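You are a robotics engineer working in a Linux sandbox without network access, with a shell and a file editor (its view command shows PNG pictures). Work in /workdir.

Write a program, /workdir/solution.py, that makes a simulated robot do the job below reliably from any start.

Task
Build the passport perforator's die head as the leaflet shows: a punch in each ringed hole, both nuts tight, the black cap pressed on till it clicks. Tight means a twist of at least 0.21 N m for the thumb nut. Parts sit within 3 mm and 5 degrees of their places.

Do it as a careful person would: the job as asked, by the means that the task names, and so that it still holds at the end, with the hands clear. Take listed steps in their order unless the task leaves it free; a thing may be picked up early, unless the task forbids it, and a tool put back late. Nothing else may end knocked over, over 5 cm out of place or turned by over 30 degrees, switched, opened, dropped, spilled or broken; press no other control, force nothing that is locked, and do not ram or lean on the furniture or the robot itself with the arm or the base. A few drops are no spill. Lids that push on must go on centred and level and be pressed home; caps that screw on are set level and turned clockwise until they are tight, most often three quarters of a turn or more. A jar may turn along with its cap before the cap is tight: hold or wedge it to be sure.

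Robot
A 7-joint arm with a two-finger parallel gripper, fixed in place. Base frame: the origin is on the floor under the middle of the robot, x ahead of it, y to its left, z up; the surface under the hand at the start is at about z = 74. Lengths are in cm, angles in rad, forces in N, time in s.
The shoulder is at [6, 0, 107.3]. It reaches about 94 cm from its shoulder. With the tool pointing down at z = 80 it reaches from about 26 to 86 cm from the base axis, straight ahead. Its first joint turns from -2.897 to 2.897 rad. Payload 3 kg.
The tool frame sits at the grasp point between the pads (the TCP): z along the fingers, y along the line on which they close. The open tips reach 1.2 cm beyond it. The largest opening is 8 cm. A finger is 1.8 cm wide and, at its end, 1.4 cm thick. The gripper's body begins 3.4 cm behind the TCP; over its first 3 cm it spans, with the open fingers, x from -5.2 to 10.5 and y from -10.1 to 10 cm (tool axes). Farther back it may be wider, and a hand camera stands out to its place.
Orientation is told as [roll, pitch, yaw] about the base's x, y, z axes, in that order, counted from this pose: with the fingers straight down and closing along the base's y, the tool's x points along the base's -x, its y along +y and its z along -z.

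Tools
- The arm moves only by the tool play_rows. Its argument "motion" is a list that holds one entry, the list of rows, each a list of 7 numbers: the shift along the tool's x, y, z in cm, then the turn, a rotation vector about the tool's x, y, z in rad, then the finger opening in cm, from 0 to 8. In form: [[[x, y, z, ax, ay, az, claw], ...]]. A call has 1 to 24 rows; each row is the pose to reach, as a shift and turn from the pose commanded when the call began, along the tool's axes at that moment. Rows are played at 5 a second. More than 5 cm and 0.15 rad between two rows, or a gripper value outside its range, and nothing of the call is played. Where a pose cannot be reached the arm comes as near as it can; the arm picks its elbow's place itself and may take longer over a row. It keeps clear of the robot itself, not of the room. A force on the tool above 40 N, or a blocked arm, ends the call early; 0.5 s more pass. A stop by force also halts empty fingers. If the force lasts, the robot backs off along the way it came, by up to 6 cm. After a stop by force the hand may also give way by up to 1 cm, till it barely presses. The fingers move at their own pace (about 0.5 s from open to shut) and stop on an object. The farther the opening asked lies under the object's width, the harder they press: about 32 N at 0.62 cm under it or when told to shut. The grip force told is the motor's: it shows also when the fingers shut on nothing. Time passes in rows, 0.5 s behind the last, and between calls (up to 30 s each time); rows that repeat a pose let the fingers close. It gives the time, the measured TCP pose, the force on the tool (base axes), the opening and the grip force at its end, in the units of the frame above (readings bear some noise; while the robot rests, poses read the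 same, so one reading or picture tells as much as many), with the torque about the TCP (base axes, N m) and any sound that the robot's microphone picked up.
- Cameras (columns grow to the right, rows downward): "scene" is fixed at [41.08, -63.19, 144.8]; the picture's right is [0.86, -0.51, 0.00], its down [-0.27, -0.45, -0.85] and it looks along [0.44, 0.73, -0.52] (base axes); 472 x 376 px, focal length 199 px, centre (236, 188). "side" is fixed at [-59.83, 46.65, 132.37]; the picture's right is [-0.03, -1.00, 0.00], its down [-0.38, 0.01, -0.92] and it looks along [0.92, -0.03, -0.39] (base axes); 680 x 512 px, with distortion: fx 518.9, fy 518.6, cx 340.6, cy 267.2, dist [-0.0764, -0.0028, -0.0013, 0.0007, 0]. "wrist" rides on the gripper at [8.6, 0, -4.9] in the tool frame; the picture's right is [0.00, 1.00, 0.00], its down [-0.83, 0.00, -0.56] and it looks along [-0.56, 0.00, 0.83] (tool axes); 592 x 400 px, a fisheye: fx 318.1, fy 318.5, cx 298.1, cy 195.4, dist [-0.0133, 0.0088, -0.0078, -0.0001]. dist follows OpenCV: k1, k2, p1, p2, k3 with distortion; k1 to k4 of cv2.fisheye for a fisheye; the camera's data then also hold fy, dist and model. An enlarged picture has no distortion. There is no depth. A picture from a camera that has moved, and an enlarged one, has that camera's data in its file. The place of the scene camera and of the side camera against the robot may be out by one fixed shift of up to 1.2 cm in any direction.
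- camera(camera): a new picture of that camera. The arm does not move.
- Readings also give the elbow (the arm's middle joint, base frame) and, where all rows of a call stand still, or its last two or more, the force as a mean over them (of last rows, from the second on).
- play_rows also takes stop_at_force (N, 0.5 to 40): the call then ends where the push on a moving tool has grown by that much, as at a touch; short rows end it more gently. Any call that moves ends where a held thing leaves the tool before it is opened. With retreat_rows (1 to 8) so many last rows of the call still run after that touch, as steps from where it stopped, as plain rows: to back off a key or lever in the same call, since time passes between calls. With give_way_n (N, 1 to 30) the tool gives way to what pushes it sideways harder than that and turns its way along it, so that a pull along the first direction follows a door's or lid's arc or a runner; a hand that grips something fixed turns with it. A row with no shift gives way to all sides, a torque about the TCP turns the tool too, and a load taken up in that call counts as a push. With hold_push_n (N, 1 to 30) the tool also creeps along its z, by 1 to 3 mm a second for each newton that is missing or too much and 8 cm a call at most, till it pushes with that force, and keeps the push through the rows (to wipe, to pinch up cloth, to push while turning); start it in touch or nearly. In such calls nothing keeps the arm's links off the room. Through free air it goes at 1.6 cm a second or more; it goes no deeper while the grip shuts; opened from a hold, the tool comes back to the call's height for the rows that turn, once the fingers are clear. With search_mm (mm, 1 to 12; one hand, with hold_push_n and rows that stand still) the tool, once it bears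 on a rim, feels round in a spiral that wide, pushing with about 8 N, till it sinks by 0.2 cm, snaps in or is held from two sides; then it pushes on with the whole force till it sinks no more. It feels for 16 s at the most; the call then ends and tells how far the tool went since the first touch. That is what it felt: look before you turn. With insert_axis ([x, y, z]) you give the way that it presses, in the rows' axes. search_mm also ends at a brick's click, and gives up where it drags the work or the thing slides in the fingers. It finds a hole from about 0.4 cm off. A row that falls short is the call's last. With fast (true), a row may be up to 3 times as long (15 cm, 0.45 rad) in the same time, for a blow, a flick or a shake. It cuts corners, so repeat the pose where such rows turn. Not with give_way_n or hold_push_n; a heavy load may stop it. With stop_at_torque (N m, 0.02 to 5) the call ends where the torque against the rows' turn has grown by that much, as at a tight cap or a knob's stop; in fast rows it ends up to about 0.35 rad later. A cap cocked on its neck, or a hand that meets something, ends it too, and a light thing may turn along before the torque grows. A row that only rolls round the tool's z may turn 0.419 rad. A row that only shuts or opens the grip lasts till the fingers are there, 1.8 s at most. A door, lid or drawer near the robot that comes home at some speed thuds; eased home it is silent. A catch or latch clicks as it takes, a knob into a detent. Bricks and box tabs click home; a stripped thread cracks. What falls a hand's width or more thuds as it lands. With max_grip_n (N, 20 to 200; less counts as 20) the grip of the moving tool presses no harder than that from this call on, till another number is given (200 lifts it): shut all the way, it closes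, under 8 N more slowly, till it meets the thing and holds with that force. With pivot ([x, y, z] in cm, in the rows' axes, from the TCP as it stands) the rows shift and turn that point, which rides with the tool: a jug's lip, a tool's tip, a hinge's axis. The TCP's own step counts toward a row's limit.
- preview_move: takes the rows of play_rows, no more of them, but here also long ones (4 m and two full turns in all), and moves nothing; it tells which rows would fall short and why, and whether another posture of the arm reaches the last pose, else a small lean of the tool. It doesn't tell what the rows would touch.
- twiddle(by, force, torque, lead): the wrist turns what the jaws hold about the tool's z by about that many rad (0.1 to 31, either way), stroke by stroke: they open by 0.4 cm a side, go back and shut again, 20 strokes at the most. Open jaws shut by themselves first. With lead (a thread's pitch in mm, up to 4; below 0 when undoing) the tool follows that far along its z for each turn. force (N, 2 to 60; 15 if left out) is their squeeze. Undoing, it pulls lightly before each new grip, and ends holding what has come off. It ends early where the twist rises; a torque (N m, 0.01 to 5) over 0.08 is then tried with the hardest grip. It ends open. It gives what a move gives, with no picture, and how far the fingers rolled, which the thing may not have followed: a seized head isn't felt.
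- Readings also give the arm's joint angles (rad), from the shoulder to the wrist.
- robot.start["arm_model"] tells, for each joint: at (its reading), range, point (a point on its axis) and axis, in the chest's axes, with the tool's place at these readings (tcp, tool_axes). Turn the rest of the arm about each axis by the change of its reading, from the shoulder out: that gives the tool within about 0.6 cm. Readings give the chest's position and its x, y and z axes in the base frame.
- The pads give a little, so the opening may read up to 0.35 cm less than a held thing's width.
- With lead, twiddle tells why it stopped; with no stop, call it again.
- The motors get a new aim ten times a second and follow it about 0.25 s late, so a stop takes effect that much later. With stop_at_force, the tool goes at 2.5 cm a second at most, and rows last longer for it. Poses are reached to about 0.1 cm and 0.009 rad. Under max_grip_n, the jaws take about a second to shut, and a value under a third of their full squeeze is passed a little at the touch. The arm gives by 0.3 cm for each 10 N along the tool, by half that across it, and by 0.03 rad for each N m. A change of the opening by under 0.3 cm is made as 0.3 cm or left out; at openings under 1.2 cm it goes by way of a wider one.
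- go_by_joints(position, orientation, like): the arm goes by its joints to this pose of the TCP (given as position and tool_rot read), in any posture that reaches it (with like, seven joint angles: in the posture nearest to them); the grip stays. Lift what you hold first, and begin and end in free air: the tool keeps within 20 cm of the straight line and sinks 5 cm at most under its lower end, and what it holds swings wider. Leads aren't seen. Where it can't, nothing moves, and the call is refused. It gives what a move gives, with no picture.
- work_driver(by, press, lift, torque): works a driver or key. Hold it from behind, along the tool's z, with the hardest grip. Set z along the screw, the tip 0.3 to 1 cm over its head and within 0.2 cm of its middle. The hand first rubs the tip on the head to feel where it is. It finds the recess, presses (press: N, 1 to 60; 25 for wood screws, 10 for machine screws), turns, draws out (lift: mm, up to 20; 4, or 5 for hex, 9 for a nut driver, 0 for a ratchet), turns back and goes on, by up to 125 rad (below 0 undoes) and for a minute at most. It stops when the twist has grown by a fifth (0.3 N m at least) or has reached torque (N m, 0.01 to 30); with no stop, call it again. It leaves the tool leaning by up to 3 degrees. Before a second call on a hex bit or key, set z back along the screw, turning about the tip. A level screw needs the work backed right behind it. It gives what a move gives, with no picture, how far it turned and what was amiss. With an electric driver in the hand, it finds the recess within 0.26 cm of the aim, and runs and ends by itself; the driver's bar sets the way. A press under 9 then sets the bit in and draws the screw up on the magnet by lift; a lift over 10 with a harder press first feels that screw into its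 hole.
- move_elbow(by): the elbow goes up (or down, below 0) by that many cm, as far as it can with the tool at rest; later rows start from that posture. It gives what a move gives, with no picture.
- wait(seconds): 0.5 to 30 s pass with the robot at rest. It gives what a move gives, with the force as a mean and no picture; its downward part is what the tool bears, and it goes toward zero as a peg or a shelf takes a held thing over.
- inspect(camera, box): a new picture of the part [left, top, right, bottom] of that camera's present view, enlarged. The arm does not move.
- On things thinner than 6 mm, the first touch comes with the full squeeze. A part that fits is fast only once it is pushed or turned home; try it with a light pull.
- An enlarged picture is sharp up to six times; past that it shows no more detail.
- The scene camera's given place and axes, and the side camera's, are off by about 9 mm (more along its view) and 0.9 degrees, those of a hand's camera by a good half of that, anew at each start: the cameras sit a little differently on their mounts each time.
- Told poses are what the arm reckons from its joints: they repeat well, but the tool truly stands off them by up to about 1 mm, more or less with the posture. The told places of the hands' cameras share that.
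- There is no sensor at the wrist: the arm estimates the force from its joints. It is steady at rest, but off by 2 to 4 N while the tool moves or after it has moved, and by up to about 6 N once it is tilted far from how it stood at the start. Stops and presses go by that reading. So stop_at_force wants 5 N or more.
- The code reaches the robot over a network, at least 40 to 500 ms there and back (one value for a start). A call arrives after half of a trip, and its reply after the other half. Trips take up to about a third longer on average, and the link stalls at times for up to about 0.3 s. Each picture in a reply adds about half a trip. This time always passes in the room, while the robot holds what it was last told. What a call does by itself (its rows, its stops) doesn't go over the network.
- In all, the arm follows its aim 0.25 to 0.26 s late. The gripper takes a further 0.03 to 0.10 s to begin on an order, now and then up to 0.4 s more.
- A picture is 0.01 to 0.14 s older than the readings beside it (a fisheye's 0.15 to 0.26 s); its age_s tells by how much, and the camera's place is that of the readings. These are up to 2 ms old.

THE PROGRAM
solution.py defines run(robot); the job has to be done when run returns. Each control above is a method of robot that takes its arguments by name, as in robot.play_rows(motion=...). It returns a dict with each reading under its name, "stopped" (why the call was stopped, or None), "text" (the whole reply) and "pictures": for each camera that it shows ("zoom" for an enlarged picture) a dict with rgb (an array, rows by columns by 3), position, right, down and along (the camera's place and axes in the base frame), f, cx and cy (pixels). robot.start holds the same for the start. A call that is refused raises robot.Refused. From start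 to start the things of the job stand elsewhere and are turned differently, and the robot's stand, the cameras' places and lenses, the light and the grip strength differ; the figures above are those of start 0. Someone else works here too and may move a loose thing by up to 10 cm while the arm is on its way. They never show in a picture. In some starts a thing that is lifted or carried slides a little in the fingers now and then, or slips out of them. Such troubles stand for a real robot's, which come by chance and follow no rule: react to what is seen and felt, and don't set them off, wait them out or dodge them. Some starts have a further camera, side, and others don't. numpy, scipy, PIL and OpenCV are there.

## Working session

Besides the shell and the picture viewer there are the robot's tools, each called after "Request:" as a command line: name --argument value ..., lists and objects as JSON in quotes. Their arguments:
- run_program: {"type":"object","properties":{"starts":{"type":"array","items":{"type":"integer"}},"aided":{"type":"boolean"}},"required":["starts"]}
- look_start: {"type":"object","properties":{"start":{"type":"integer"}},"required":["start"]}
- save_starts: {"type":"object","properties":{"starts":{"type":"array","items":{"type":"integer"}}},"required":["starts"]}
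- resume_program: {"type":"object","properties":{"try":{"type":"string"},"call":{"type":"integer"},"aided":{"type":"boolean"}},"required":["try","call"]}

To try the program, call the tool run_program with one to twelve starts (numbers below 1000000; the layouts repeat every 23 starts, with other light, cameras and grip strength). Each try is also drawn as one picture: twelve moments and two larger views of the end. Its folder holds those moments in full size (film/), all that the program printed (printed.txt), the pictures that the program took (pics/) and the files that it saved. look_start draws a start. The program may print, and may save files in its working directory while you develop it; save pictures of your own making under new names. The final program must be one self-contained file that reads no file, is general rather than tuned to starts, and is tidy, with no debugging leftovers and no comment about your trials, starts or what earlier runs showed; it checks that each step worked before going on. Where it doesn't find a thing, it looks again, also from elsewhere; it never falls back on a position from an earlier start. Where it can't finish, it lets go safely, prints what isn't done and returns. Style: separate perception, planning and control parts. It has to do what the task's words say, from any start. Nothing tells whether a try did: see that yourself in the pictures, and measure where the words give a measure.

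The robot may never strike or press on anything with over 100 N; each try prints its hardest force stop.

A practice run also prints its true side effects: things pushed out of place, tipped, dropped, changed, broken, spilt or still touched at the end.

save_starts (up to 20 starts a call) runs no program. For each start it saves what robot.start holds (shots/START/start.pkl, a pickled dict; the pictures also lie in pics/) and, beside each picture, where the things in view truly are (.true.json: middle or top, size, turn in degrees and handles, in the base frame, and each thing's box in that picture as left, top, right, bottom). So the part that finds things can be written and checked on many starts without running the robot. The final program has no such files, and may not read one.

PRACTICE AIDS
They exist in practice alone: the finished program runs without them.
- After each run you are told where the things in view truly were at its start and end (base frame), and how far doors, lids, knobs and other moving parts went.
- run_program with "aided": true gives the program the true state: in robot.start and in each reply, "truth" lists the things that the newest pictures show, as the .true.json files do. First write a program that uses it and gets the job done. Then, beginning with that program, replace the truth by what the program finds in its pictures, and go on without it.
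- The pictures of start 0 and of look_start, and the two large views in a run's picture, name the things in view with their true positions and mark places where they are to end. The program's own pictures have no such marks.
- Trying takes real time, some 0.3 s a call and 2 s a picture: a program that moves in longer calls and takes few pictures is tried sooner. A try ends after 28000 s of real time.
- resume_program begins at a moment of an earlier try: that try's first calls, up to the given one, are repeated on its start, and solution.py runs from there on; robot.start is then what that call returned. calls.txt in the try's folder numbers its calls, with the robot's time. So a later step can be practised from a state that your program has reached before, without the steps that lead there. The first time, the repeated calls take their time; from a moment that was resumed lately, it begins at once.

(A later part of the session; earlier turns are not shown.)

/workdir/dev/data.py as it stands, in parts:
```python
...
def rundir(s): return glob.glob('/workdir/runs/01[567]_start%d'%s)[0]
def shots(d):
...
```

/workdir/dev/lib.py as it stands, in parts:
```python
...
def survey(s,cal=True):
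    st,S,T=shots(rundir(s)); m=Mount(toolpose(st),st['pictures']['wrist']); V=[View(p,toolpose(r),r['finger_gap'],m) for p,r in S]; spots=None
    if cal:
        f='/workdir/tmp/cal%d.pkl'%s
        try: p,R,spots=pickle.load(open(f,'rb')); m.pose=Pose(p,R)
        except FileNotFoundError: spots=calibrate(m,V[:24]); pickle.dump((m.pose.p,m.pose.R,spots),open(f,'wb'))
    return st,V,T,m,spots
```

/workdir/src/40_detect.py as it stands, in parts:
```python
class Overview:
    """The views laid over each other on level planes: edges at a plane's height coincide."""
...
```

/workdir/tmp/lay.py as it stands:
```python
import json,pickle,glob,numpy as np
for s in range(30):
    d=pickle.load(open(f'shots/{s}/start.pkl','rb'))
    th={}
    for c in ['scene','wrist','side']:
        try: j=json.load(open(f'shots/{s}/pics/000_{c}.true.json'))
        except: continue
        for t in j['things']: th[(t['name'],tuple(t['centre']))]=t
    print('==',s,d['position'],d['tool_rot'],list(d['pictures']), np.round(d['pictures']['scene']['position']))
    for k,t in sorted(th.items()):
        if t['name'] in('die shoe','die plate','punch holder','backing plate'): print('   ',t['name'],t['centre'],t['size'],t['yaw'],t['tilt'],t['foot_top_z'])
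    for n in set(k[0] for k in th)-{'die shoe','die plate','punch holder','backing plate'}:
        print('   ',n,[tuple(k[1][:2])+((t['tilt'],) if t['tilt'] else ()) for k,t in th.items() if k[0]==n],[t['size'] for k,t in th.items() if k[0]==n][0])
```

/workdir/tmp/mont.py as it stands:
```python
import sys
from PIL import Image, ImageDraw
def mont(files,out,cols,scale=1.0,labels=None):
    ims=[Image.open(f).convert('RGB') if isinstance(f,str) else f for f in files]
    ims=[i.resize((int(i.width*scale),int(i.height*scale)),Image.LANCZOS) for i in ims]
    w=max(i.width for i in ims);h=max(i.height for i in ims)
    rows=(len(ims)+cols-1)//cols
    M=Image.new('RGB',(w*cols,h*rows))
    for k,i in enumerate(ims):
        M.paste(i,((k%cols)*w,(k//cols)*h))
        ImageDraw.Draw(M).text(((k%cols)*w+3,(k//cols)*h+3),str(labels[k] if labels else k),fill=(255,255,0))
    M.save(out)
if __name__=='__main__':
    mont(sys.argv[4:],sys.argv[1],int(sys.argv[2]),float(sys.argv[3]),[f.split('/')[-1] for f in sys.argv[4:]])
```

```bash
cd /workdir; cat src/50_kinematics.py dev/lib.py dev/data.py dev/rec.py tmp/t3.py tmp/collect.py
```

```text
# =====================================================================================
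# Planning
# =====================================================================================


class Kinematics:
    """What the arm can reach, and paths that keep its last joint in range."""

    ELBOW_BEND = 0.62
    JOINT_MARGIN = 0.12

    def __init__(self, start):
        model = start["arm_model"]
        chest = Pose(start["chest position"], np.array(start["chest axes"]).T)
        self.zero = np.array(model["at"])
        self.points = chest(model["point"])
        self.axes = unit(np.array(model["axis"]) @ chest.R.T)
        tool_axes = Rotation.from_matrix(np.array(model["tool_axes"]).T).as_matrix()
        self.tool = chest @ Pose(model["tcp"], tool_axes)
        self.low, self.high = np.array(model["range"]).T + [[self.JOINT_MARGIN], [-self.JOINT_MARGIN]]
        self.low[3] = self.ELBOW_BEND
        self.mid_spin = (self.low[6] + self.high[6]) / 2

    def forward(self, joints):
        """The tool's pose, and each joint's place and axis."""
        R, shift = np.eye(3), np.zeros(3)
        points, axes = [], []
        for point, axis, angle in zip(self.points, self.axes, joints - self.zero):
            points.append(R @ point + shift)
            axes.append(R @ axis)
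            R = R @ turn(axis * angle)
            shift = points[-1] - R @ point
        return Pose(shift, R) @ self.tool, np.array(points), np.array(axes)

    def solve(self, pose):
        """Joint angles that reach the pose with the elbow up, or None."""
        radius, bearing, _, spin = self.polar(pose)[:4]
        joints = np.clip([bearing, radius / 50 - 0.8, 0, 3.6 - radius / 32, 0, 1.1, spin], self.low, self.high)
        ease = np.array([1, 1, 0.1, 1, 1, 1, 1])
        for _ in range(40):
            tool, points, axes = self.forward(joints)
            error = np.r_[(pose.p - tool.p) / 30, cv2.Rodrigues(pose.R @ tool.R.T)[0].ravel()]
            if np.linalg.norm(error) < 1e-3:
                return joints if abs(joints[2]) < 0.9 else None
            jacobian = np.vstack([np.cross(axes, tool.p - points).T / 30, axes.T])
            free = ease.copy()
            for _ in range(2):
                weighted = jacobian * free
                step = weighted.T @ np.linalg.solve(weighted @ jacobian.T + 1e-3 * np.eye(6), error)
                free[((joints <= self.low) & (step < 0)) | ((joints >= self.high) & (step > 0))] = 0
            if np.abs(step).max() < 2e-4:
                break
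            joints = np.clip(joints + step * min(1, 0.4 / np.abs(step).max()), self.low, self.high)
        return None

    def bearing(self, point):
        return np.arctan2(point[1] - self.points[0, 1], point[0] - self.points[0, 0])

    def polar(self, pose):
        """Radius, bearing, height, spin (about the last joint's angle), pitch and roll."""
        bearing = self.bearing(pose.p)
        yaw, pitch, roll = hand_angles(pose.R)
        radius = np.linalg.norm(pose.p[:2] - self.points[0, :2])
        return np.array([radius, bearing, pose.p[2], wrap(bearing - yaw, self.mid_spin), pitch, roll])

    def from_polar(self, radius, bearing, height, spin, pitch=0.0, roll=0.0):
        x, y = self.points[0, :2] + radius * np.array([np.cos(bearing), np.sin(bearing)])
        return Pose((x, y, height), hand_axes(bearing - spin, pitch, roll))

    def sweep(self, start, end):
        """Poses from start (left out) to end, swinging round the shoulder."""
        a, b = self.polar(start), self.polar(end)
        length = np.linalg.norm((b - a)[:3] * [1, max(a[0], b[0]), 1])
        angle = abs((b - a)[1] - (b - a)[3]) + np.linalg.norm((b - a)[4:])
        count = int(max(length / 4.0, angle / 0.135)) + 1
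        return [self.from_polar(*(a + (b - a) * k / count)) for k in range(1, count + 1)]


def straight(start, end, step=2.5):
    """Poses from start (left out) to end on a line, at most a step apart."""
    count = int(max(start.distance(end) / step, start.angle(end) / 0.135)) + 1
    return [start.toward(end, k / count) for k in range(1, count + 1)]


"dev: the program's modules plus helpers"
import sys,glob,time,pickle; sys.path.insert(0,'/workdir/dev')
from data import *
for _f in sorted(glob.glob('/workdir/src/[1-9]*.py')): exec(compile(open(_f).read(),_f,'exec'))
np.set_printoptions(precision=3,suppress=True,linewidth=200)
def toolpose(r): return Pose(r['position'],Rotation.from_euler('xyz',r['tool_rot']).as_matrix()@FINGERS_DOWN)
def survey(s,cal=True):
    st,S,T=shots(rundir(s)); m=Mount(toolpose(st),st['pictures']['wrist']); V=[View(p,toolpose(r),r['finger_gap'],m) for p,r in S]; spots=None
    if cal:
        f='/workdir/tmp/cal%d.pkl'%s
        try: p,R,spots=pickle.load(open(f,'rb')); m.pose=Pose(p,R)
        except FileNotFoundError: spots=calibrate(m,V[:24]); pickle.dump((m.pose.p,m.pose.R,spots),open(f,'wb'))
    return st,V,T,m,spots
import sys,glob; sys.path.insert(0,'/workdir/dev'); sys.path.insert(0,'/workdir/tmp')
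import rec, numpy as np
from mont import mont
from PIL import Image
def rundir(s): return glob.glob('/workdir/runs/01[567]_start%d'%s)[0]
def shots(d):
    "list of (picture, last reading), truth by name"
    L=rec.load(d); out=[]; last=None; T={}
    for n,kw,r,t in L:
        if 'position' in r: last=r
        for x in r.get('truth',[]): T[(x['name'],round(x['centre'][0]/3),round(x['centre'][1]/3))]=x
        if n in('camera','inspect'): out.append((list(rec.unpack(r)['pictures'].values())[0],last))
    U=[]
    for x in T.values():
        if not any(y['name']==x['name'] and np.linalg.norm(np.subtract(x['centre'],y['centre']))<1 for y in U): U.append(x)
    return rec.unpack(L[0][2]),out,U
"dev only: records every call of a try (log.pkl, one pickle after the other)"
import pickle, time, cv2, numpy as np
def pack(r):
    r=dict(r); pics={}
    for k,p in (r.get('pictures') or {}).items():
        p=dict(p); p['rgb']=cv2.imencode('.png',np.ascontiguousarray(p['rgb']),[cv2.IMWRITE_PNG_COMPRESSION,1])[1]; pics[k]=p
    r['pictures']=pics; return r
def unpack(r):
    r=dict(r); r['pictures']={k:dict(p,rgb=cv2.imdecode(p['rgb'],1)) for k,p in r.get('pictures',{}).items()}; return r
def load(d):
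    out=[]
    with open(d+'/log.pkl','rb') as f:
        while True:
            try: out.append(pickle.load(f))
            except (EOFError,pickle.UnpicklingError): return out
class Rec:
    def __init__(s,robot):
        s._r=robot; s.start=robot.start; s.Refused=robot.Refused; s._f=open('log.pkl','wb'); s.truth=robot.start.get('truth'); s.n=0; s._put('start',{},robot.start)
    def _put(s,n,kw,r): pickle.dump((n,kw,pack(r),time.time()),s._f); s._f.flush()
    def __getattr__(s,n):
        f=getattr(s._r,n)
        def call(**kw):
            s.n+=1
            try: r=f(**kw)
            except s.Refused as e: s._put(n,kw,{'refused':str(e)}); raise
            s._put(n,kw,r); s.truth=r.get('truth',s.truth); return r
        return call
import sys; sys.path.insert(0,'/workdir/dev')
from lib import *
NAME={'die shoe':SHOE,'die plate':DIE_PLATE,'punch holder':HOLDER,'backing plate':BACKING_PLATE,'die punch':PUNCH,'urethane spring':SPRING,'thumb nut':NUT,'strike cap':CAP,'punch block':BLOCK,'die plate rest':REST}
if __name__=='__main__':
    s=int(sys.argv[1]); st,V,T,m,spots=survey(s); t=time.time()
    O=Overview(V[:24],(-25,-65),(105,100)); print(time.time()-t)
    e=np.hypot(O.edges[...,0],O.edges[...,1]); ims=[Image.fromarray(O.colour.astype('u1')[::-1])]+[Image.fromarray(np.clip(e[k]*400,0,255).astype('u1')[::-1]) for k in(1,3)]
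    mont([i.crop((60,20,650,560)) for i in ims],'tmp/a.png',3,.9)
    for sh in SMALL_PARTS+(SHOE,BLOCK,REST)+PLATES:
        t=time.time()
        P=[(Pose.level(0,0,z,y),sh.top) for y in(np.arange(0,np.pi,np.pi/45) if not sh.round else[0]) for z in((0,.8,1.4) if sh in PLATES else(0,))]
        C=O.candidates(sh,P,sh.count+3,[]); t1=time.time()-t; M=Matcher(sh,V[:24]); out=[]
        for c in C:
            d=(.15,.15,.03,0,0,0) if sh.round else (.4,.4,.5,.12,.12,.05) if sh in PLATES else (.3,.3,.05,0,0,.03)
            p,sup=M.fit(c,d); mid=p(UP*(4.5 if sh is SHOE else sh.height/2))
            e=min([np.linalg.norm(mid-x['centre']) for x in T if NAME.get(x['name']) is sh]+[99])
            out.append('%.2f/%.1f(%.2f)'%(sup,M.paint(p),e))
        print(sh.name,'%.1f %.1f s'%(t1,time.time()-t-t1),*out)
import sys; sys.path.insert(0,'/workdir/dev')
from rec import Rec
class A:
    def __init__(s,robot): s.r=robot; s.read(robot.start); s.aim=s.pose; s.k=Kinematics(robot.start)
    def read(s,r): s.pose=Pose(r['position'],Rotation.from_euler('xyz',r['tool_rot']).as_matrix()@FINGERS_DOWN); s.last=r
    def play(s,path):
        path=path+path[-1:]
        for i in range(0,len(path),24):
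            ch=path[i:i+24]; inv=s.aim.inverse(); rows=[[*map(float,(inv@p).p),*map(float,turn_vector((inv@p).R)),8.] for p in ch]
            s.read(s.r.play_rows(motion=[rows])); s.aim=ch[-1]
            if s.last['stopped'] or s.pose.distance(s.aim)>.4: print('STOP',s.last['stopped'],s.pose.p,s.aim.p,s.last['joint angles']); s.aim=s.pose; return
    def go(s,p): s.play(s.k.sweep(s.aim,p))
    def zoom(s,target,radius):
        Rc=np.array([[0,1,0],[-.8268,0,-.5625],[-.5625,0,.8268]])
        v=Rc@(s.pose.inverse()(target)-[8.6,0,-4.9]); th=np.arccos(v[2]/np.linalg.norm(v)); u=unit(v[:2])*th*318+[298,195]; h=radius/np.linalg.norm(v)*318
        s.r.inspect(camera='wrist',box=[int(max(0,u[0]-h)),int(max(0,u[1]-h)),int(min(592,u[0]+h)),int(min(400,u[1]+h))])
def run(robot):
    robot=Rec(robot); a=A(robot); k=a.k; T={}
    a.play(straight(a.aim,Pose(np.r_[a.aim.p[:2],105],a.aim.R)))
    B=np.radians(np.arange(-44,112,22.))
    for (r,spin,pitch),bs in (((42,0,.25),B),((58,-1.5,.35),B[::-1]),((68,-3.0,.45),B)):
        for b in bs:
            a.go(k.from_polar(r,b,104.5,spin,pitch)); robot.camera(camera='wrist')
            for t in robot.truth: T[t['name']]=t
    def view(target,dist,spin,elev,radius):
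        yaw=k.bearing(target)-spin; R=hand_axes(yaw,.597-elev); p=Pose(np.array(target)-R@[-.5625,0,.8268]*dist-R@[8.6,0,-4.9],R)
        if k.solve(p) is None: print('no ik',p.p); return
        a.go(p); a.zoom(target,radius)
    if 'die plate rest' in T: view(T['die plate rest']['centre'],38,-3.0,.25,19)
    c=np.array(T['die shoe']['centre']); a.go(k.from_polar(45,k.bearing(c),104.5,-3.0,.3))
    for spin,elev in((-3.0,.15),(-1.5,.6),(0,.8),(1.4,.45)): view(c,24,spin,elev,11)
```

```bash
cd /workdir; python tmp/lay.py | head -150; cat tmp/t4.py tmp/t5.py | head -60
```

```text
== 0 [44.98, 29.48, 101.73] [0.0, 0.0, 0.0] ['scene', 'wrist', 'side'] [ 41. -63. 145.]
    backing plate [25.2, 81.6, 75.9] [16.6, 5.6, 1.7] -8.0 7 [74.0, 77.8]
    die plate [33.6, 30.8, 74.3] [16.6, 5.6, 0.6] -66.0 0 [74.0, 74.6]
    die shoe [41.6, 42.2, 78.5] [18.0, 8.0, 9.0] 136.0 0 [74.0, 83.0]
    punch holder [18.3, 58.4, 75.5] [16.6, 5.6, 1.0] 86.0 12 [74.4, 76.6]
    thumb nut [(80.7, 28.9), (59.2, 23.8)] [2.8, 2.8, 1.5]
    die punch [(65.2, 18.5), (49.4, 53.2), (58.1, 48.2), (69.1, 17.6), (49.4, 25.3), (46.3, 18.9), (82.4, 34.1), (57.0, 42.2)] [1.3, 1.3, 3.8]
    urethane spring [(28.5, 50.4), (53.9, 36.6)] [2.0, 2.0, 2.5]
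== 1 [25.17, 38.98, 104.32] [0.0, -0.002, 0.002] ['scene', 'wrist', 'side'] [ 40. -48. 145.]
    backing plate [3.2, 70.7, 76.2] [16.6, 5.6, 1.7] 136.0 0 [75.4, 77.1]
    die plate [7.5, 53.9, 75.1] [16.6, 5.6, 0.6] 43.0 17 [74.0, 76.2]
    die shoe [24.6, 44.4, 78.5] [18.0, 8.0, 9.0] -178.0 0 [74.0, 83.0]
    punch holder [12.6, 71.2, 75.9] [16.6, 5.6, 1.0] -45.0 0 [75.4, 76.4]
    thumb nut [(48.1, 26.1), (62.5, 24.0)] [2.8, 2.8, 1.5]
    die punch [(64.2, 34.8), (60.1, 31.1), (70.5, 42.0), (74.3, 50.4), (33.7, 24.0), (41.2, 36.5), (46.5, 36.1), (33.4, 64.6)] [1.3, 1.3, 3.8]
    urethane spring [(42.5, 14.6), (34.6, 56.4)] [2.0, 2.0, 2.5]
== 2 [45.6, 26.86, 107.76] [0.0, 0.0, 0.0] ['scene', 'wrist', 'side'] [ 22.  64. 144.]
    backing plate [33.7, 64.6, 76.2] [16.6, 5.6, 1.7] -37.0 0 [75.4, 77.1]
    die plate [20.8, 47.3, 75.1] [16.6, 5.6, 0.6] 93.0 6 [74.0, 76.2]
    die shoe [49.7, 37.4, 78.5] [18.0, 8.0, 9.0] -148.0 0 [74.0, 83.0]
    punch holder [28.5, 57.5, 75.9] [16.6, 5.6, 1.0] -37.0 0 [75.4, 76.4]
    thumb nut [(58.5, 32.7), (65.4, 14.9)] [2.8, 2.8, 1.5]
    die punch [(75.8, 7.2), (49.2, 53.8), (41.3, 43.8), (40.1, 21.2), (78.4, 10.0), (68.9, 33.6), (52.8, 26.2), (61.4, 21.6)] [1.3, 1.3, 3.8]
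    urethane spring [(58.2, 18.6), (52.2, 14.0)] [2.0, 2.0, 2.5]
== 3 [9.0, 43.47, 101.04] [0.0, 0.0, 0.0] ['scene', 'wrist', 'side'] [ 40.  64. 144.]
    backing plate [27.4, 77.7, 76.2] [16.6, 5.6, 1.7] -10.0 0 [75.4, 77.1]
    die plate [20.0, 58.4, 75.6] [16.6, 5.6, 0.6] -32.0 17 [74.0, 77.2]
    die shoe [39.7, 35.7, 78.5] [18.0, 8.0, 9.0] -116.0 0 [74.0, 83.0]
    punch holder [34.4, 48.5, 74.5] [16.6, 5.6, 1.0] 56.0 0 [74.0, 75.0]
    thumb nut [(50.4, 22.1), (54.6, 43.8)] [2.8, 2.8, 1.5]
    die punch [(59.4, 45.1), (73.0, 21.9), (80.8, 40.7), (68.8, 18.0), (51.3, 32.6), (67.8, 39.9), (58.1, 21.6), (49.9, 28.0)] [1.3, 1.3, 3.8]
    urethane spring [(44.5, 56.9), (60.7, 13.2)] [2.0, 2.0, 2.5]
== 4 [17.35, 44.51, 98.32] [0.0, 0.0, 0.0] ['scene', 'wrist', 'side'] [ 40.  50. 144.]
    backing plate [34.8, 66.5, 76.2] [16.6, 5.6, 1.7] -49.0 0 [75.4, 77.1]
    die plate [37.4, 31.6, 74.3] [16.6, 5.6, 0.6] -94.0 0 [74.0, 74.6]
    die shoe [46.4, 43.6, 78.5] [18.0, 8.0, 9.0] 132.0 0 [74.0, 83.0]
    punch holder [25.0, 58.4, 75.9] [16.6, 5.6, 1.0] -69.0 0 [75.4, 76.4]
    thumb nut [(56.1, 22.3), (53.0, 11.0)] [2.8, 2.8, 1.5]
    die punch [(28.9, 39.8), (82.9, 18.5), (81.6, 25.4), (71.0, 20.3), (55.5, 28.5), (62.4, 46.0), (74.0, 23.7)] [1.3, 1.3, 3.8]
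    urethane spring [(52.8, 52.1), (54.3, 48.1)] [2.0, 2.0, 2.5]
    strike cap [(49.4, 16.6)] [2.8, 2.8, 1.9]
== 5 [18.91, 38.74, 103.83] [0.0, 0.0, 0.0] ['scene', 'wrist', 'side'] [ 39.  64. 144.]
    backing plate [53.5, 55.2, 75.8] [16.6, 5.6, 1.7] -44.0 7 [74.0, 77.6]
    die plate [27.0, 37.7, 74.3] [16.6, 5.6, 0.6] -54.0 0 [74.0, 74.6]
    die shoe [57.0, 34.5, 78.5] [18.0, 8.0, 9.0] -39.0 0 [74.0, 83.0]
    punch holder [43.3, 75.6, 74.5] [16.6, 5.6, 1.0] 25.0 0 [74.0, 75.0]
    thumb nut [(65.3, 15.4), (75.9, 9.3)] [2.8, 2.8, 1.5]
    die punch [(65.3, 25.3), (43.7, 36.0), (69.1, 34.2), (73.8, -1.9), (53.3, 15.5), (58.9, 19.0), (65.1, 39.8), (49.8, 24.3)] [1.3, 1.3, 3.8]
    urethane spring [(55.3, 9.4), (83.5, 27.1)] [2.0, 2.0, 2.5]
== 6 [36.36, 9.37, 107.75] [-0.004, 0.0, 0.0] ['scene', 'wrist', 'side'] [  6.  64. 128.]
    backing plate [35.8, 79.5, 75.6] [16.6, 5.6, 1.7] 57.0 12 [74.0, 77.3]
    die plate [10.7, 62.9, 75.0] [16.6, 5.6, 0.6] 101.0 15 [74.0, 76.1]
    die shoe [38.9, 50.0, 78.5] [18.0, 8.0, 9.0] 94.0 0 [74.0, 83.0]
    punch holder [21.7, 69.8, 75.9] [16.6, 5.6, 1.0] -42.0 0 [75.4, 76.4]
    thumb nut [(61.0, 24.6), (62.4, 14.3)] [2.8, 2.8, 1.5]
    die punch [(59.2, 45.9), (58.4, 7.0), (47.2, 35.6), (54.8, 15.3), (71.5, 16.1), (55.1, 27.3), (55.9, 43.8), (55.1, 51.8)] [1.3, 1.3, 3.8]
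    urethane spring [(38.1, 33.3), (78.7, 40.6)] [2.0, 2.0, 2.5]
== 7 [46.55, -13.51, 98.75] [0.0, 0.002, 0.002] ['scene', 'wrist', 'side'] [ 23.  64. 128.]
    backing plate [40.5, 54.5, 76.2] [16.6, 5.6, 1.7] -72.0 6 [74.4, 77.9]
    die plate [24.4, 46.7, 75.6] [16.6, 5.6, 0.6] 107.0 9 [74.0, 77.2]
    die shoe [47.9, 28.8, 78.5] [18.0, 8.0, 9.0] 65.0 0 [74.0, 83.0]
    punch holder [31.8, 56.8, 75.9] [16.6, 5.6, 1.0] -72.0 0 [75.4, 76.4]
    thumb nut [(56.8, 10.7), (83.0, 0.8)] [2.8, 2.8, 1.5]
    die punch [(81.8, 16.0), (53.0, 46.5), (75.6, -2.0), (57.8, 51.0), (50.4, 18.0), (60.2, 34.4), (90.9, 18.7), (64.4, 35.3)] [1.3, 1.3, 3.8]
    urethane spring [(64.0, 3.8), (57.4, 21.2)] [2.0, 2.0, 2.5]
== 8 [35.33, 43.44, 106.68] [0.0, 0.0, 0.0] ['scene', 'wrist', 'side'] [  6.  50. 128.]
    backing plate [31.6, 71.3, 76.1] [16.6, 5.6, 1.7] -42.0 8 [74.0, 78.1]
    die plate [19.6, 45.2, 75.2] [16.6, 5.6, 0.6] 87.0 19 [74.0, 76.4]
    die shoe [43.3, 38.9, 78.5] [18.0, 8.0, 9.0] 132.0 0 [74.0, 83.0]
    punch holder [28.6, 59.3, 75.9] [16.6, 5.6, 1.0] -56.0 0 [75.4, 76.4]
    thumb nut [(33.6, 33.7), (51.6, 25.6)] [2.8, 2.8, 1.5]
    die punch [(88.8, 26.2), (57.4, 36.2), (58.8, 26.2), (57.0, 41.2), (68.8, 3.5), (45.9, 26.1), (45.1, 16.9), (59.8, 29.7)] [1.3, 1.3, 3.8]
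    urethane spring [(50.7, 49.6), (55.6, 8.9)] [2.0, 2.0, 2.5]
== 9 [47.02, 12.39, 99.5] [0.0, 0.0, -0.002] ['scene', 'wrist', 'side'] [  6.  64. 144.]
    backing plate [19.9, 63.3, 74.8] [16.6, 5.6, 1.7] 135.0 0 [74.0, 75.7]
    die plate [29.7, 81.7, 75.3] [16.6, 5.6, 0.6] 126.0 7 [74.0, 76.7]
    die shoe [52.6, 59.0, 78.5] [18.0, 8.0, 9.0] -45.0 0 [74.0, 83.0]
    punch holder [41.4, 54.1, 74.5] [16.6, 5.6, 1.0] 129.0 0 [74.0, 75.0]
    thumb nut [(60.8, 42.6), (82.5, 26.0)] [2.8, 2.8, 1.5]
    die punch [(34.4, 45.3), (44.9, 33.4), (62.9, 49.8), (48.1, 35.5), (60.0, 18.7), (77.7, 24.8), (56.2, 24.8), (52.7, 31.6)] [1.3, 1.3, 3.8]
    urethane spring [(73.8, 49.0), (56.6, 35.7)] [2.0, 2.0, 2.5]
== 10 [46.68, -7.01, 107.67] [-0.002, 0.003, 0.005] ['scene', 'wrist', 'side'] [ 22.  49. 144.]
    backing plate [42.9, 71.5, 75.1] [16.6, 5.6, 1.7] 80.0 2 [74.0, 76.2]
    die plate [18.9, 50.1, 74.5] [16.6, 5.6, 0.6] 150.0 3 [74.0, 75.0]
    die shoe [47.9, 22.1, 78.5] [18.0, 8.0, 9.0] -144.0 0 [74.0, 83.0]
    punch holder [40.3, 39.6, 74.5] [16.6, 5.6, 1.0] 165.0 0 [74.0, 75.0]
    thumb nut [(66.2, 17.4), (63.4, 11.9)] [2.8, 2.8, 1.5]
    die punch [(67.5, 9.6), (62.8, 21.2), (57.1, 14.2), (57.7, 31.5), (82.2, 33.8), (73.7, 4.2), (61.2, 34.4), (77.4, 13.1)] [1.3, 1.3, 3.8]
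    urethane spring [(73.5, -3.1), (49.1, 46.6)] [2.0, 2.0, 2.5]
== 11 [38.85, 16.07, 102.51] [0.0, 0.0, -0.002] ['scene', 'wrist', 'side'] [ 23.  64. 128.]
    backing plate [32.0, 72.3, 75.9] [16.6, 5.6, 1.7] -104.0 6 [74.3, 77.5]
    die plate [20.2, 66.2, 75.7] [16.6, 5.6, 0.6] -52.0 0 [75.4, 76.0]
    die shoe [41.9, 54.9, 78.5] [18.0, 8.0, 9.0] -29.0 0 [74.0, 83.0]
    punch holder [32.7, 47.2, 74.5] [16.6, 5.6, 1.0] 131.0 0 [74.0, 75.0]
    thumb nut [(53.8, 44.9), (46.9, 28.4)] [2.8, 2.8, 1.5]
    die punch [(58.7, 59.5), (49.6, 64.6), (57.6, 39.1), (68.1, 16.5), (54.9, 50.4), (49.2, 35.4), (52.6, 24.7), (55.0, 33.2)] [1.3, 1.3, 3.8]
    urethane spring [(71.6, 23.9), (77.8, 21.8)] [2.0, 2.0, 2.5]
== 12 [41.89, 24.52, 101.47] [-0.002, -0.002, 0.007] ['scene', 'wrist', 'side'] [  6.  64. 128.]
    backing plate [15.3, 84.2, 75.6] [16.6, 5.6, 1.7] -156.0 16 [74.0, 77.2]
    die plate [1.6, 59.6, 75.3] [16.6, 5.6, 0.6] -177.0 9 [74.0, 76.7]
    die shoe [39.7, 45.7, 78.5] [18.0, 8.0, 9.0] -61.0 0 [74.0, 83.0]
    punch holder [10.1, 69.4, 75.9] [16.6, 5.6, 1.0] -55.0 0 [75.4, 76.4]
    thumb nut [(62.1, 33.8), (47.0, 14.7)] [2.8, 2.8, 1.5]
    die punch [(25.7, 26.5), (70.4, 37.0), (74.4, 29.5), (18.3, 34.9), (30.0, 37.7), (37.2, 31.1), (22.3, 24.9), (29.4, 28.3)] [1.3, 1.3, 3.8]
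    urethane spring [(31.9, 22.7), (42.8, 30.6)] [2.0, 2.0, 2.5]
== 13 [3.55, 53.84, 108.07] [0.0, 0.002, 0.0] ['scene', 'wrist', 'side'] [ 22.  64. 144.]
    backing plate [11.9, 82.9, 76.2] [16.6, 5.6, 1.7] 125.0 0 [75.3, 77.1]
    die plate [-0.6, 60.8, 75.3] [16.6, 5.6, 0.6] 27.0 16 [74.0, 76.7]
    die shoe [33.4, 52.5, 78.5] [18.0, 8.0, 9.0] 140.0 0 [74.0, 83.0]
    punch holder [13.7, 45.5, 74.5] [16.6, 5.6, 1.0] 38.0 0 [74.0, 75.0]
    thumb nut [(56.6, 16.3), (53.4, 10.9)] [2.8, 2.8, 1.5]
    die punch [(17.4, 40.4), (24.6, 46.0), (21.5, 35.0), (66.2, 26.8), (39.5, 41.2), (58.4, 20.6), (45.9, 17.1), (41.0, 11.3)] [1.3, 1.3, 3.8]
    urethane spring [(36.3, 38.4), (62.8, 39.7)] [2.0, 2.0, 2.5]
== 14 [53.11, 1.63, 104.77] [0.002, 0.0, 0.0] ['scene', 'wrist', 'side'] [  7. -49. 145.]
    backing plate [84.0, 37.4, 75.1] [16.6, 5.6, 1.7] 30.0 1 [74.0, 76.1]
    die plate [59.8, 30.8, 75.4] [16.6, 5.6, 0.6] -123.0 7 [74.0, 76.8]
    die shoe [66.0, 9.8, 78.5] [18.0, 8.0, 9.0] -88.0 0 [74.0, 83.0]
    punch holder [51.4, 7.2, 74.5] [16.6, 5.6, 1.0] -5.0 0 [74.0, 75.0]
    thumb nut [(50.3, -9.9), (76.0, 1.2)] [2.8, 2.8, 1.5]
    die punch [(79.4, -22.8), (85.6, -20.3), (60.6, -45.7), (50.7, -23.3), (77.9, -42.8), (54.8, -13.1), (58.6, -13.4), (72.8, -39.2)] [1.3, 1.3, 3.8]
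    urethane spring [(58.2, -8.0), (49.6, -0.4)] [2.0, 2.0, 2.5]
== 15 [42.2, -6.95, 101.26] [0.0, -0.002, -0.002] ['scene', 'wrist', 'side'] [ 40.  64. 144.]
    backing plate [35.9, 67.6, 76.1] [16.6, 5.6, 1.7] -167.0 12 [74.0, 78.3]
    die plate [19.9, 42.0, 74.3] [16.6, 5.6, 0.6] 111.0 0 [74.0, 74.6]
    die shoe [47.4, 35.0, 78.5] [18.0, 8.0, 9.0] -54.0 0 [74.0, 83.0]
    punch holder [39.1, 24.8, 74.5] [16.6, 5.6, 1.0] 144.0 0 [74.0, 75.0]
    thumb nut [(80.9, -11.3), (45.0, 13.4)] [2.8, 2.8, 1.5]
    die punch [(72.0, 5.7), (64.7, 1.8), (57.6, 22.5), (68.0, 9.6), (52.2, 17.8), (56.1, 38.1), (64.4, 23.1), (80.8, 3.5)] [1.3, 1.3, 3.8]
    urethane spring [(57.5, 15.2), (51.6, 8.5)] [2.0, 2.0, 2.5]
== 16 [38.56, 29.45, 108.45] [0.0, 0.0, 0.0] ['scene', 'wrist', 'side'] [  7.  65. 128.]
    backing plate [28.6, 77.1, 76.0] [16.6, 5.6, 1.7] 10.0 9 [74.0, 77.9]
    die plate [16.6, 47.0, 74.3] [16.6, 5.6, 0.6] 128.0 0 [74.0, 74.6]
    die shoe [38.3, 42.4, 78.5] [18.0, 8.0, 9.0] -32.0 0 [74.0, 83.0]
    punch holder [32.6, 25.8, 74.5] [16.6, 5.6, 1.0] 123.0 0 [74.0, 75.0]
    thumb nut [(49.9, 24.7), (50.1, 17.9)] [2.8, 2.8, 1.5]
    die punch [(29.0, 55.1), (74.8, 37.2), (55.9, 38.1), (52.9, 9.3), (48.3, 32.1), (75.7, 15.3), (56.9, 13.0), (61.1, 15.1)] [1.3, 1.3, 3.8]
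    urethane spring [(26.9, 38.1), (40.2, 17.5)] [2.0, 2.0, 2.5]
== 17 [46.2, 7.46, 107.32] [0.002, 0.0, -0.002] ['scene', 'wrist', 'side'] [ 22.  64. 144.]
    backing plate [1.8, 76.5, 75.9] [16.6, 5.6, 1.7] -39.0 7 [74.0, 77.8]
    die plate [10.0, 56.7, 75.1] [16.6, 5.6, 0.6] 22.0 9 [74.0, 76.2]
    die shoe [34.9, 51.7, 78.5] [18.0, 8.0, 9.0] -46.0 0 [74.0, 83.0]
    punch holder [20.0, 44.8, 74.5] [16.6, 5.6, 1.0] 57.0 0 [74.0, 75.0]
    thumb nut [(31.6, 31.5), (28.9, 40.7)] [2.8, 2.8, 1.5]
    die punch [(61.7, 28.2), (40.2, 56.5), (59.0, 46.0), (21.4, 69.1), (55.0, 24.3), (73.8, 35.8), (50.5, 26.0), (40.6, 39.7)] [1.3, 1.3, 3.8]
    urethane spring [(43.0, 20.0), (44.1, 29.8)] [2.0, 2.0, 2.5]
== 18 [47.07, 12.94, 102.92] [0.0, 0.0, 0.0] ['scene', 'wrist', 'side'] [ 23.  50. 128.]
    backing plate [44.2, 75.5, 75.1] [16.6, 5.6, 1.7] 77.0 2 [74.0, 76.1]
    die plate [20.3, 50.7, 74.6] [16.6, 5.6, 0.6] 80.0 2 [74.0, 75.1]
    die shoe [58.8, 45.3, 78.5] [18.0, 8.0, 9.0] 131.0 0 [74.0, 83.0]
    punch holder [31.3, 62.9, 75.9] [16.6, 5.6, 1.0] -56.0 0 [75.4, 76.4]
import sys; sys.path.insert(0,'/workdir/dev')
import m0; from m0 import *
S=pickle.load(open('runs/005_start0/shots.pkl','rb'))
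M=step(np.array([-0.1433,0.4942,0.3756,0.0114,-0.0053,-0.0036]))
def go(idx,model,pose0,d0,out,rngs=(.25,.15,.1,.05,.03,.03),pp=(1,1,1e-4,1e-5,1e-5,1e-5)):
    V=[View(S[i]) for i in idx]; nd=len(d0)
    fr=lambda x,v: v.told@M@step(np.r_[x[6+nd+2*V.index(v):][:2],0,0,0,0])
    items=[(v,lambda x,e:model(x[6:6+nd],e),lambda x:pose0@step(x)) for v in V]
    x=np.r_[np.zeros(6),d0,np.zeros(2*len(V))]
    x=bundle(items,x,fr,rngs,prior=np.r_[pp,np.full(nd,.1),np.full(2*len(V),.002)])
    print(out,(pose0@step(x)).p,x[3:6],'dims',x[6:6+nd]); draw(items,x,fr,f'tmp/{out}.png',4,0.8); return items,x,fr
def punch(d,e):
    rs,rh,z1,z2,rt,zc=d
    return *cat([circle(rs,0),circle(rh,z1),circle(rh,z2-zc),circle(rt,z2)]+sides(rs,0,z1,e)+sides(rh,z1,z2,e)),[(0,0,rs,0,z1),(0,0,rh,z1,z2-zc)],[]
Z=73.88
go(range(21,25),punch,Pose(None,[49.4,25.3,Z]),[.28,.64,2.6,3.8,.59,.05],'punch',pp=(1,1,1,1e-5,1e-5,1e-5))
def spring(d,e):
    r,ri,h=d
    return *cat([circle(r,0),circle(r,h),circle(ri,h)]+sides(r,0,h,e)),[(0,0,r,0,h)],[]
go(range(25,29),spring,Pose(None,[28.5,50.4,Z]),[1,.45,2.5],'spring',pp=(1,1,1,1e-5,1e-5,1e-5))
def nut(d,e):
    r,ri,h,h0=d
    return *cat([circle(r,h0,n=50),circle(r,h,n=50),circle(ri,h)]+sides(r,h0,h,e)),[(0,0,r,h0,h)],[]
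go(range(29,33),nut,Pose(None,[59.2,23.8,Z]),[1.36,.4,1.5,.45],'nut')
def cap(d,e):
    r,h=d
    return *cat([circle(r,0),circle(r,h)]+sides(r,0,h,e)),[(0,0,r,0,h)],[]
v=View(S[33]); T=v.told@M; ray=T.R@np.r_[(np.array([288,402])-v.c)/v.f,1]; c=T.p+ray*(Z+1.6-T.p[2])/ray[2]; print(c)
go(range(33,37),cap,Pose(None,[c[0],c[1],Z]),[1.38,1.6],'cap',pp=(1,1,1,1e-5,1e-5,1e-5))
def shoe(d,e):
    hx,hy,t,pp,r,h,rt,zc,zt=d; L=rect(hx,hy,t)+rect(hx,hy,0)
    for k in(-1,1): L+=[circle(r,t,k*pp),circle(r,h-zc,k*pp),circle(rt,h,k*pp),circle(r,zt,k*pp)]+sides(r,t,h-zc,e,k*pp,n=30)
    return *cat(L),[(k*pp,0,r,t,h-zc) for k in(-1,1)],[((-hx,-hy,0),(hx,hy,t))]
go([10,11,14,17,18,12,13,15,16,19,20],shoe,Pose(Rz(np.radians(136)),[41.6,42.2,Z]),[9,4,1.6,7,.4,9,.3,.1,7.2],'shoe',pp=(1,1,1,1e-5,1e-5,1))
from PIL import Image
ims=[Image.open(f'tmp/{n}.png') for n in('punch','spring','nut','cap')]
Image.fromarray(np.vstack([np.array(i)[70:420] for i in ims])).save('tmp/a.png')
import sys; sys.path.insert(0,'/workdir/dev')
from x1 import *
S=pickle.load(open('runs/005_start0/shots.pkl','rb'))
G=Pose(Rz(np.radians(-8)),[25.2,81.6,75.1])
for rx in(-.08,.08):
  for ry in(-.1,.1):
    F=fit('backing plate',G@step(np.array([0,0,0,rx,ry,0])),[S[37],S[39],S[41]],FREE,(.6,.4,.25,.15,.1,.05)); print(F.p,Rot.from_matrix(F.R).as_rotvec())
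    if rx<0 and ry<0 or True: last=F
pickle.dump((F.R,F.p),open('tmp/F.pkl','wb'))
from PIL import Image
im=Image.fromarray(S[42]['rgb'][150:420,200:460]).resize((780,810),Image.BICUBIC)
S6=pickle.load(open('runs/006_start0/shots.pkl','rb'))
im2=Image.fromarray(S6[19]['rgb'][90:360,180:440]).resize((780,810),Image.BICUBIC)
Image.fromarray(np.hstack([np.array(im),np.array(im2)])).resize((1040,540)).save('tmp/a.png')Exception ignored on flushing sys.stdout:
BrokenPipeError: [Errno 32] Broken pipe
```

View /workdir/start0/pics/000_scene.png

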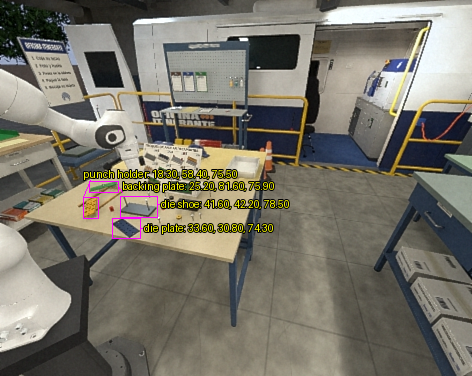

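View /workdir/start0/pics/000_wrist.png

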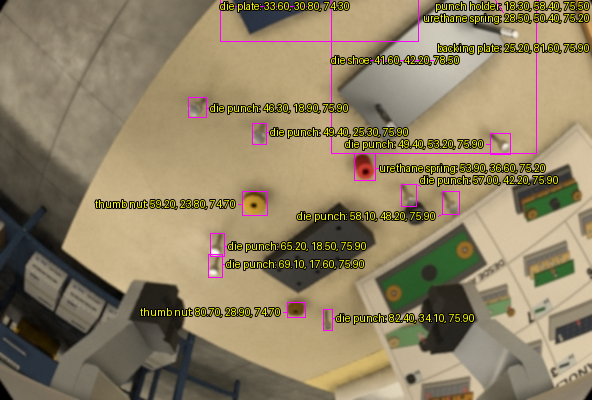

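```bash
cd /workdir; cat > tmp/t6.py <<'EOF'
import sys; sys.path.insert(0,'/workdir/dev')
from lib import *
ims=[]
for s in map(int,sys.argv[1:]):
    st,V,T,m,spots=survey(s)
    O=Overview(V[:24],(-25,-65),(115,110))
    ims.append(Image.fromarray(O.colour.clip(0,255).astype('u1')[::-1]))
mont(ims,'tmp/a.png',6,.42,labels=sys.argv[1:])
EOF
python tmp/t6.py 0 1 2 4 5 6 7 8 9 10 11 12 13 14 15 16 17 18; python - <<'EOF'
import sys; sys.path.insert(0,'/workdir/dev')
from data import *
st,S,T=shots(rundir(3))
for x in T: 
    if x['name'] not in('die punch',): print(x)
EOF
```

```text
{'name': 'die shoe', 'centre': [39.7, 35.7, 78.5], 'size': [18.0, 8.0, 9.0], 'yaw': -116.0, 'tilt': 0, 'foot_top_z': [74.0, 83.0]}
{'name': 'die plate', 'centre': [20.0, 58.4, 75.6], 'size': [16.6, 5.6, 0.6], 'yaw': -32.0, 'tilt': 17, 'foot_top_z': [74.0, 77.2]}
{'name': 'punch holder', 'centre': [34.4, 48.5, 74.5], 'size': [16.6, 5.6, 1.0], 'yaw': 56.0, 'tilt': 0, 'foot_top_z': [74.0, 75.0]}
{'name': 'backing plate', 'centre': [27.4, 77.7, 76.2], 'size': [16.6, 5.6, 1.7], 'yaw': -10.0, 'tilt': 0, 'foot_top_z': [75.4, 77.1]}
{'name': 'urethane spring', 'centre': [44.5, 56.9, 75.2], 'size': [2.0, 2.0, 2.5], 'yaw': -161.0, 'tilt': 0, 'foot_top_z': [74.0, 76.5]}
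{'name': 'urethane spring', 'centre': [60.7, 13.2, 75.2], 'size': [2.0, 2.0, 2.5], 'yaw': 138.0, 'tilt': 0, 'foot_top_z': [74.0, 76.5]}
{'name': 'thumb nut', 'centre': [50.4, 22.1, 74.7], 'size': [2.8, 2.8, 1.5], 'yaw': 147.0, 'tilt': 0, 'foot_top_z': [74.0, 75.5]}
{'name': 'thumb nut', 'centre': [54.6, 43.8, 74.7], 'size': [2.8, 2.8, 1.5], 'yaw': -95.0, 'tilt': 0, 'foot_top_z': [74.0, 75.5]}
{'name': 'strike cap', 'centre': [80.2, 16.9, 74.9], 'size': [2.8, 2.8, 1.9], 'yaw': -85.0, 'tilt': 0, 'foot_top_z': [74.0, 75.9]}
{'name': 'die plate rest', 'centre': [25.3, 70.2, 74.7], 'size': [13.6, 25.0, 1.4], 'yaw': -37.0, 'tilt': 0, 'foot_top_z': [74.0, 75.4]}
{'name': 'punch block', 'centre': [67.2, 31.8, 75.2], 'size': [14.4, 7.2, 2.4], 'yaw': -45.0, 'tilt': 0, 'foot_top_z': [74.0, 76.4]}
{'name': 'leaflet', 'centre': [63.5, 63.8, 87.3], 'size': [42.0, 19.3, 26.5], 'yaw': -45.0, 'tilt': 0, 'foot_top_z': [74.0, 100.5]}
```

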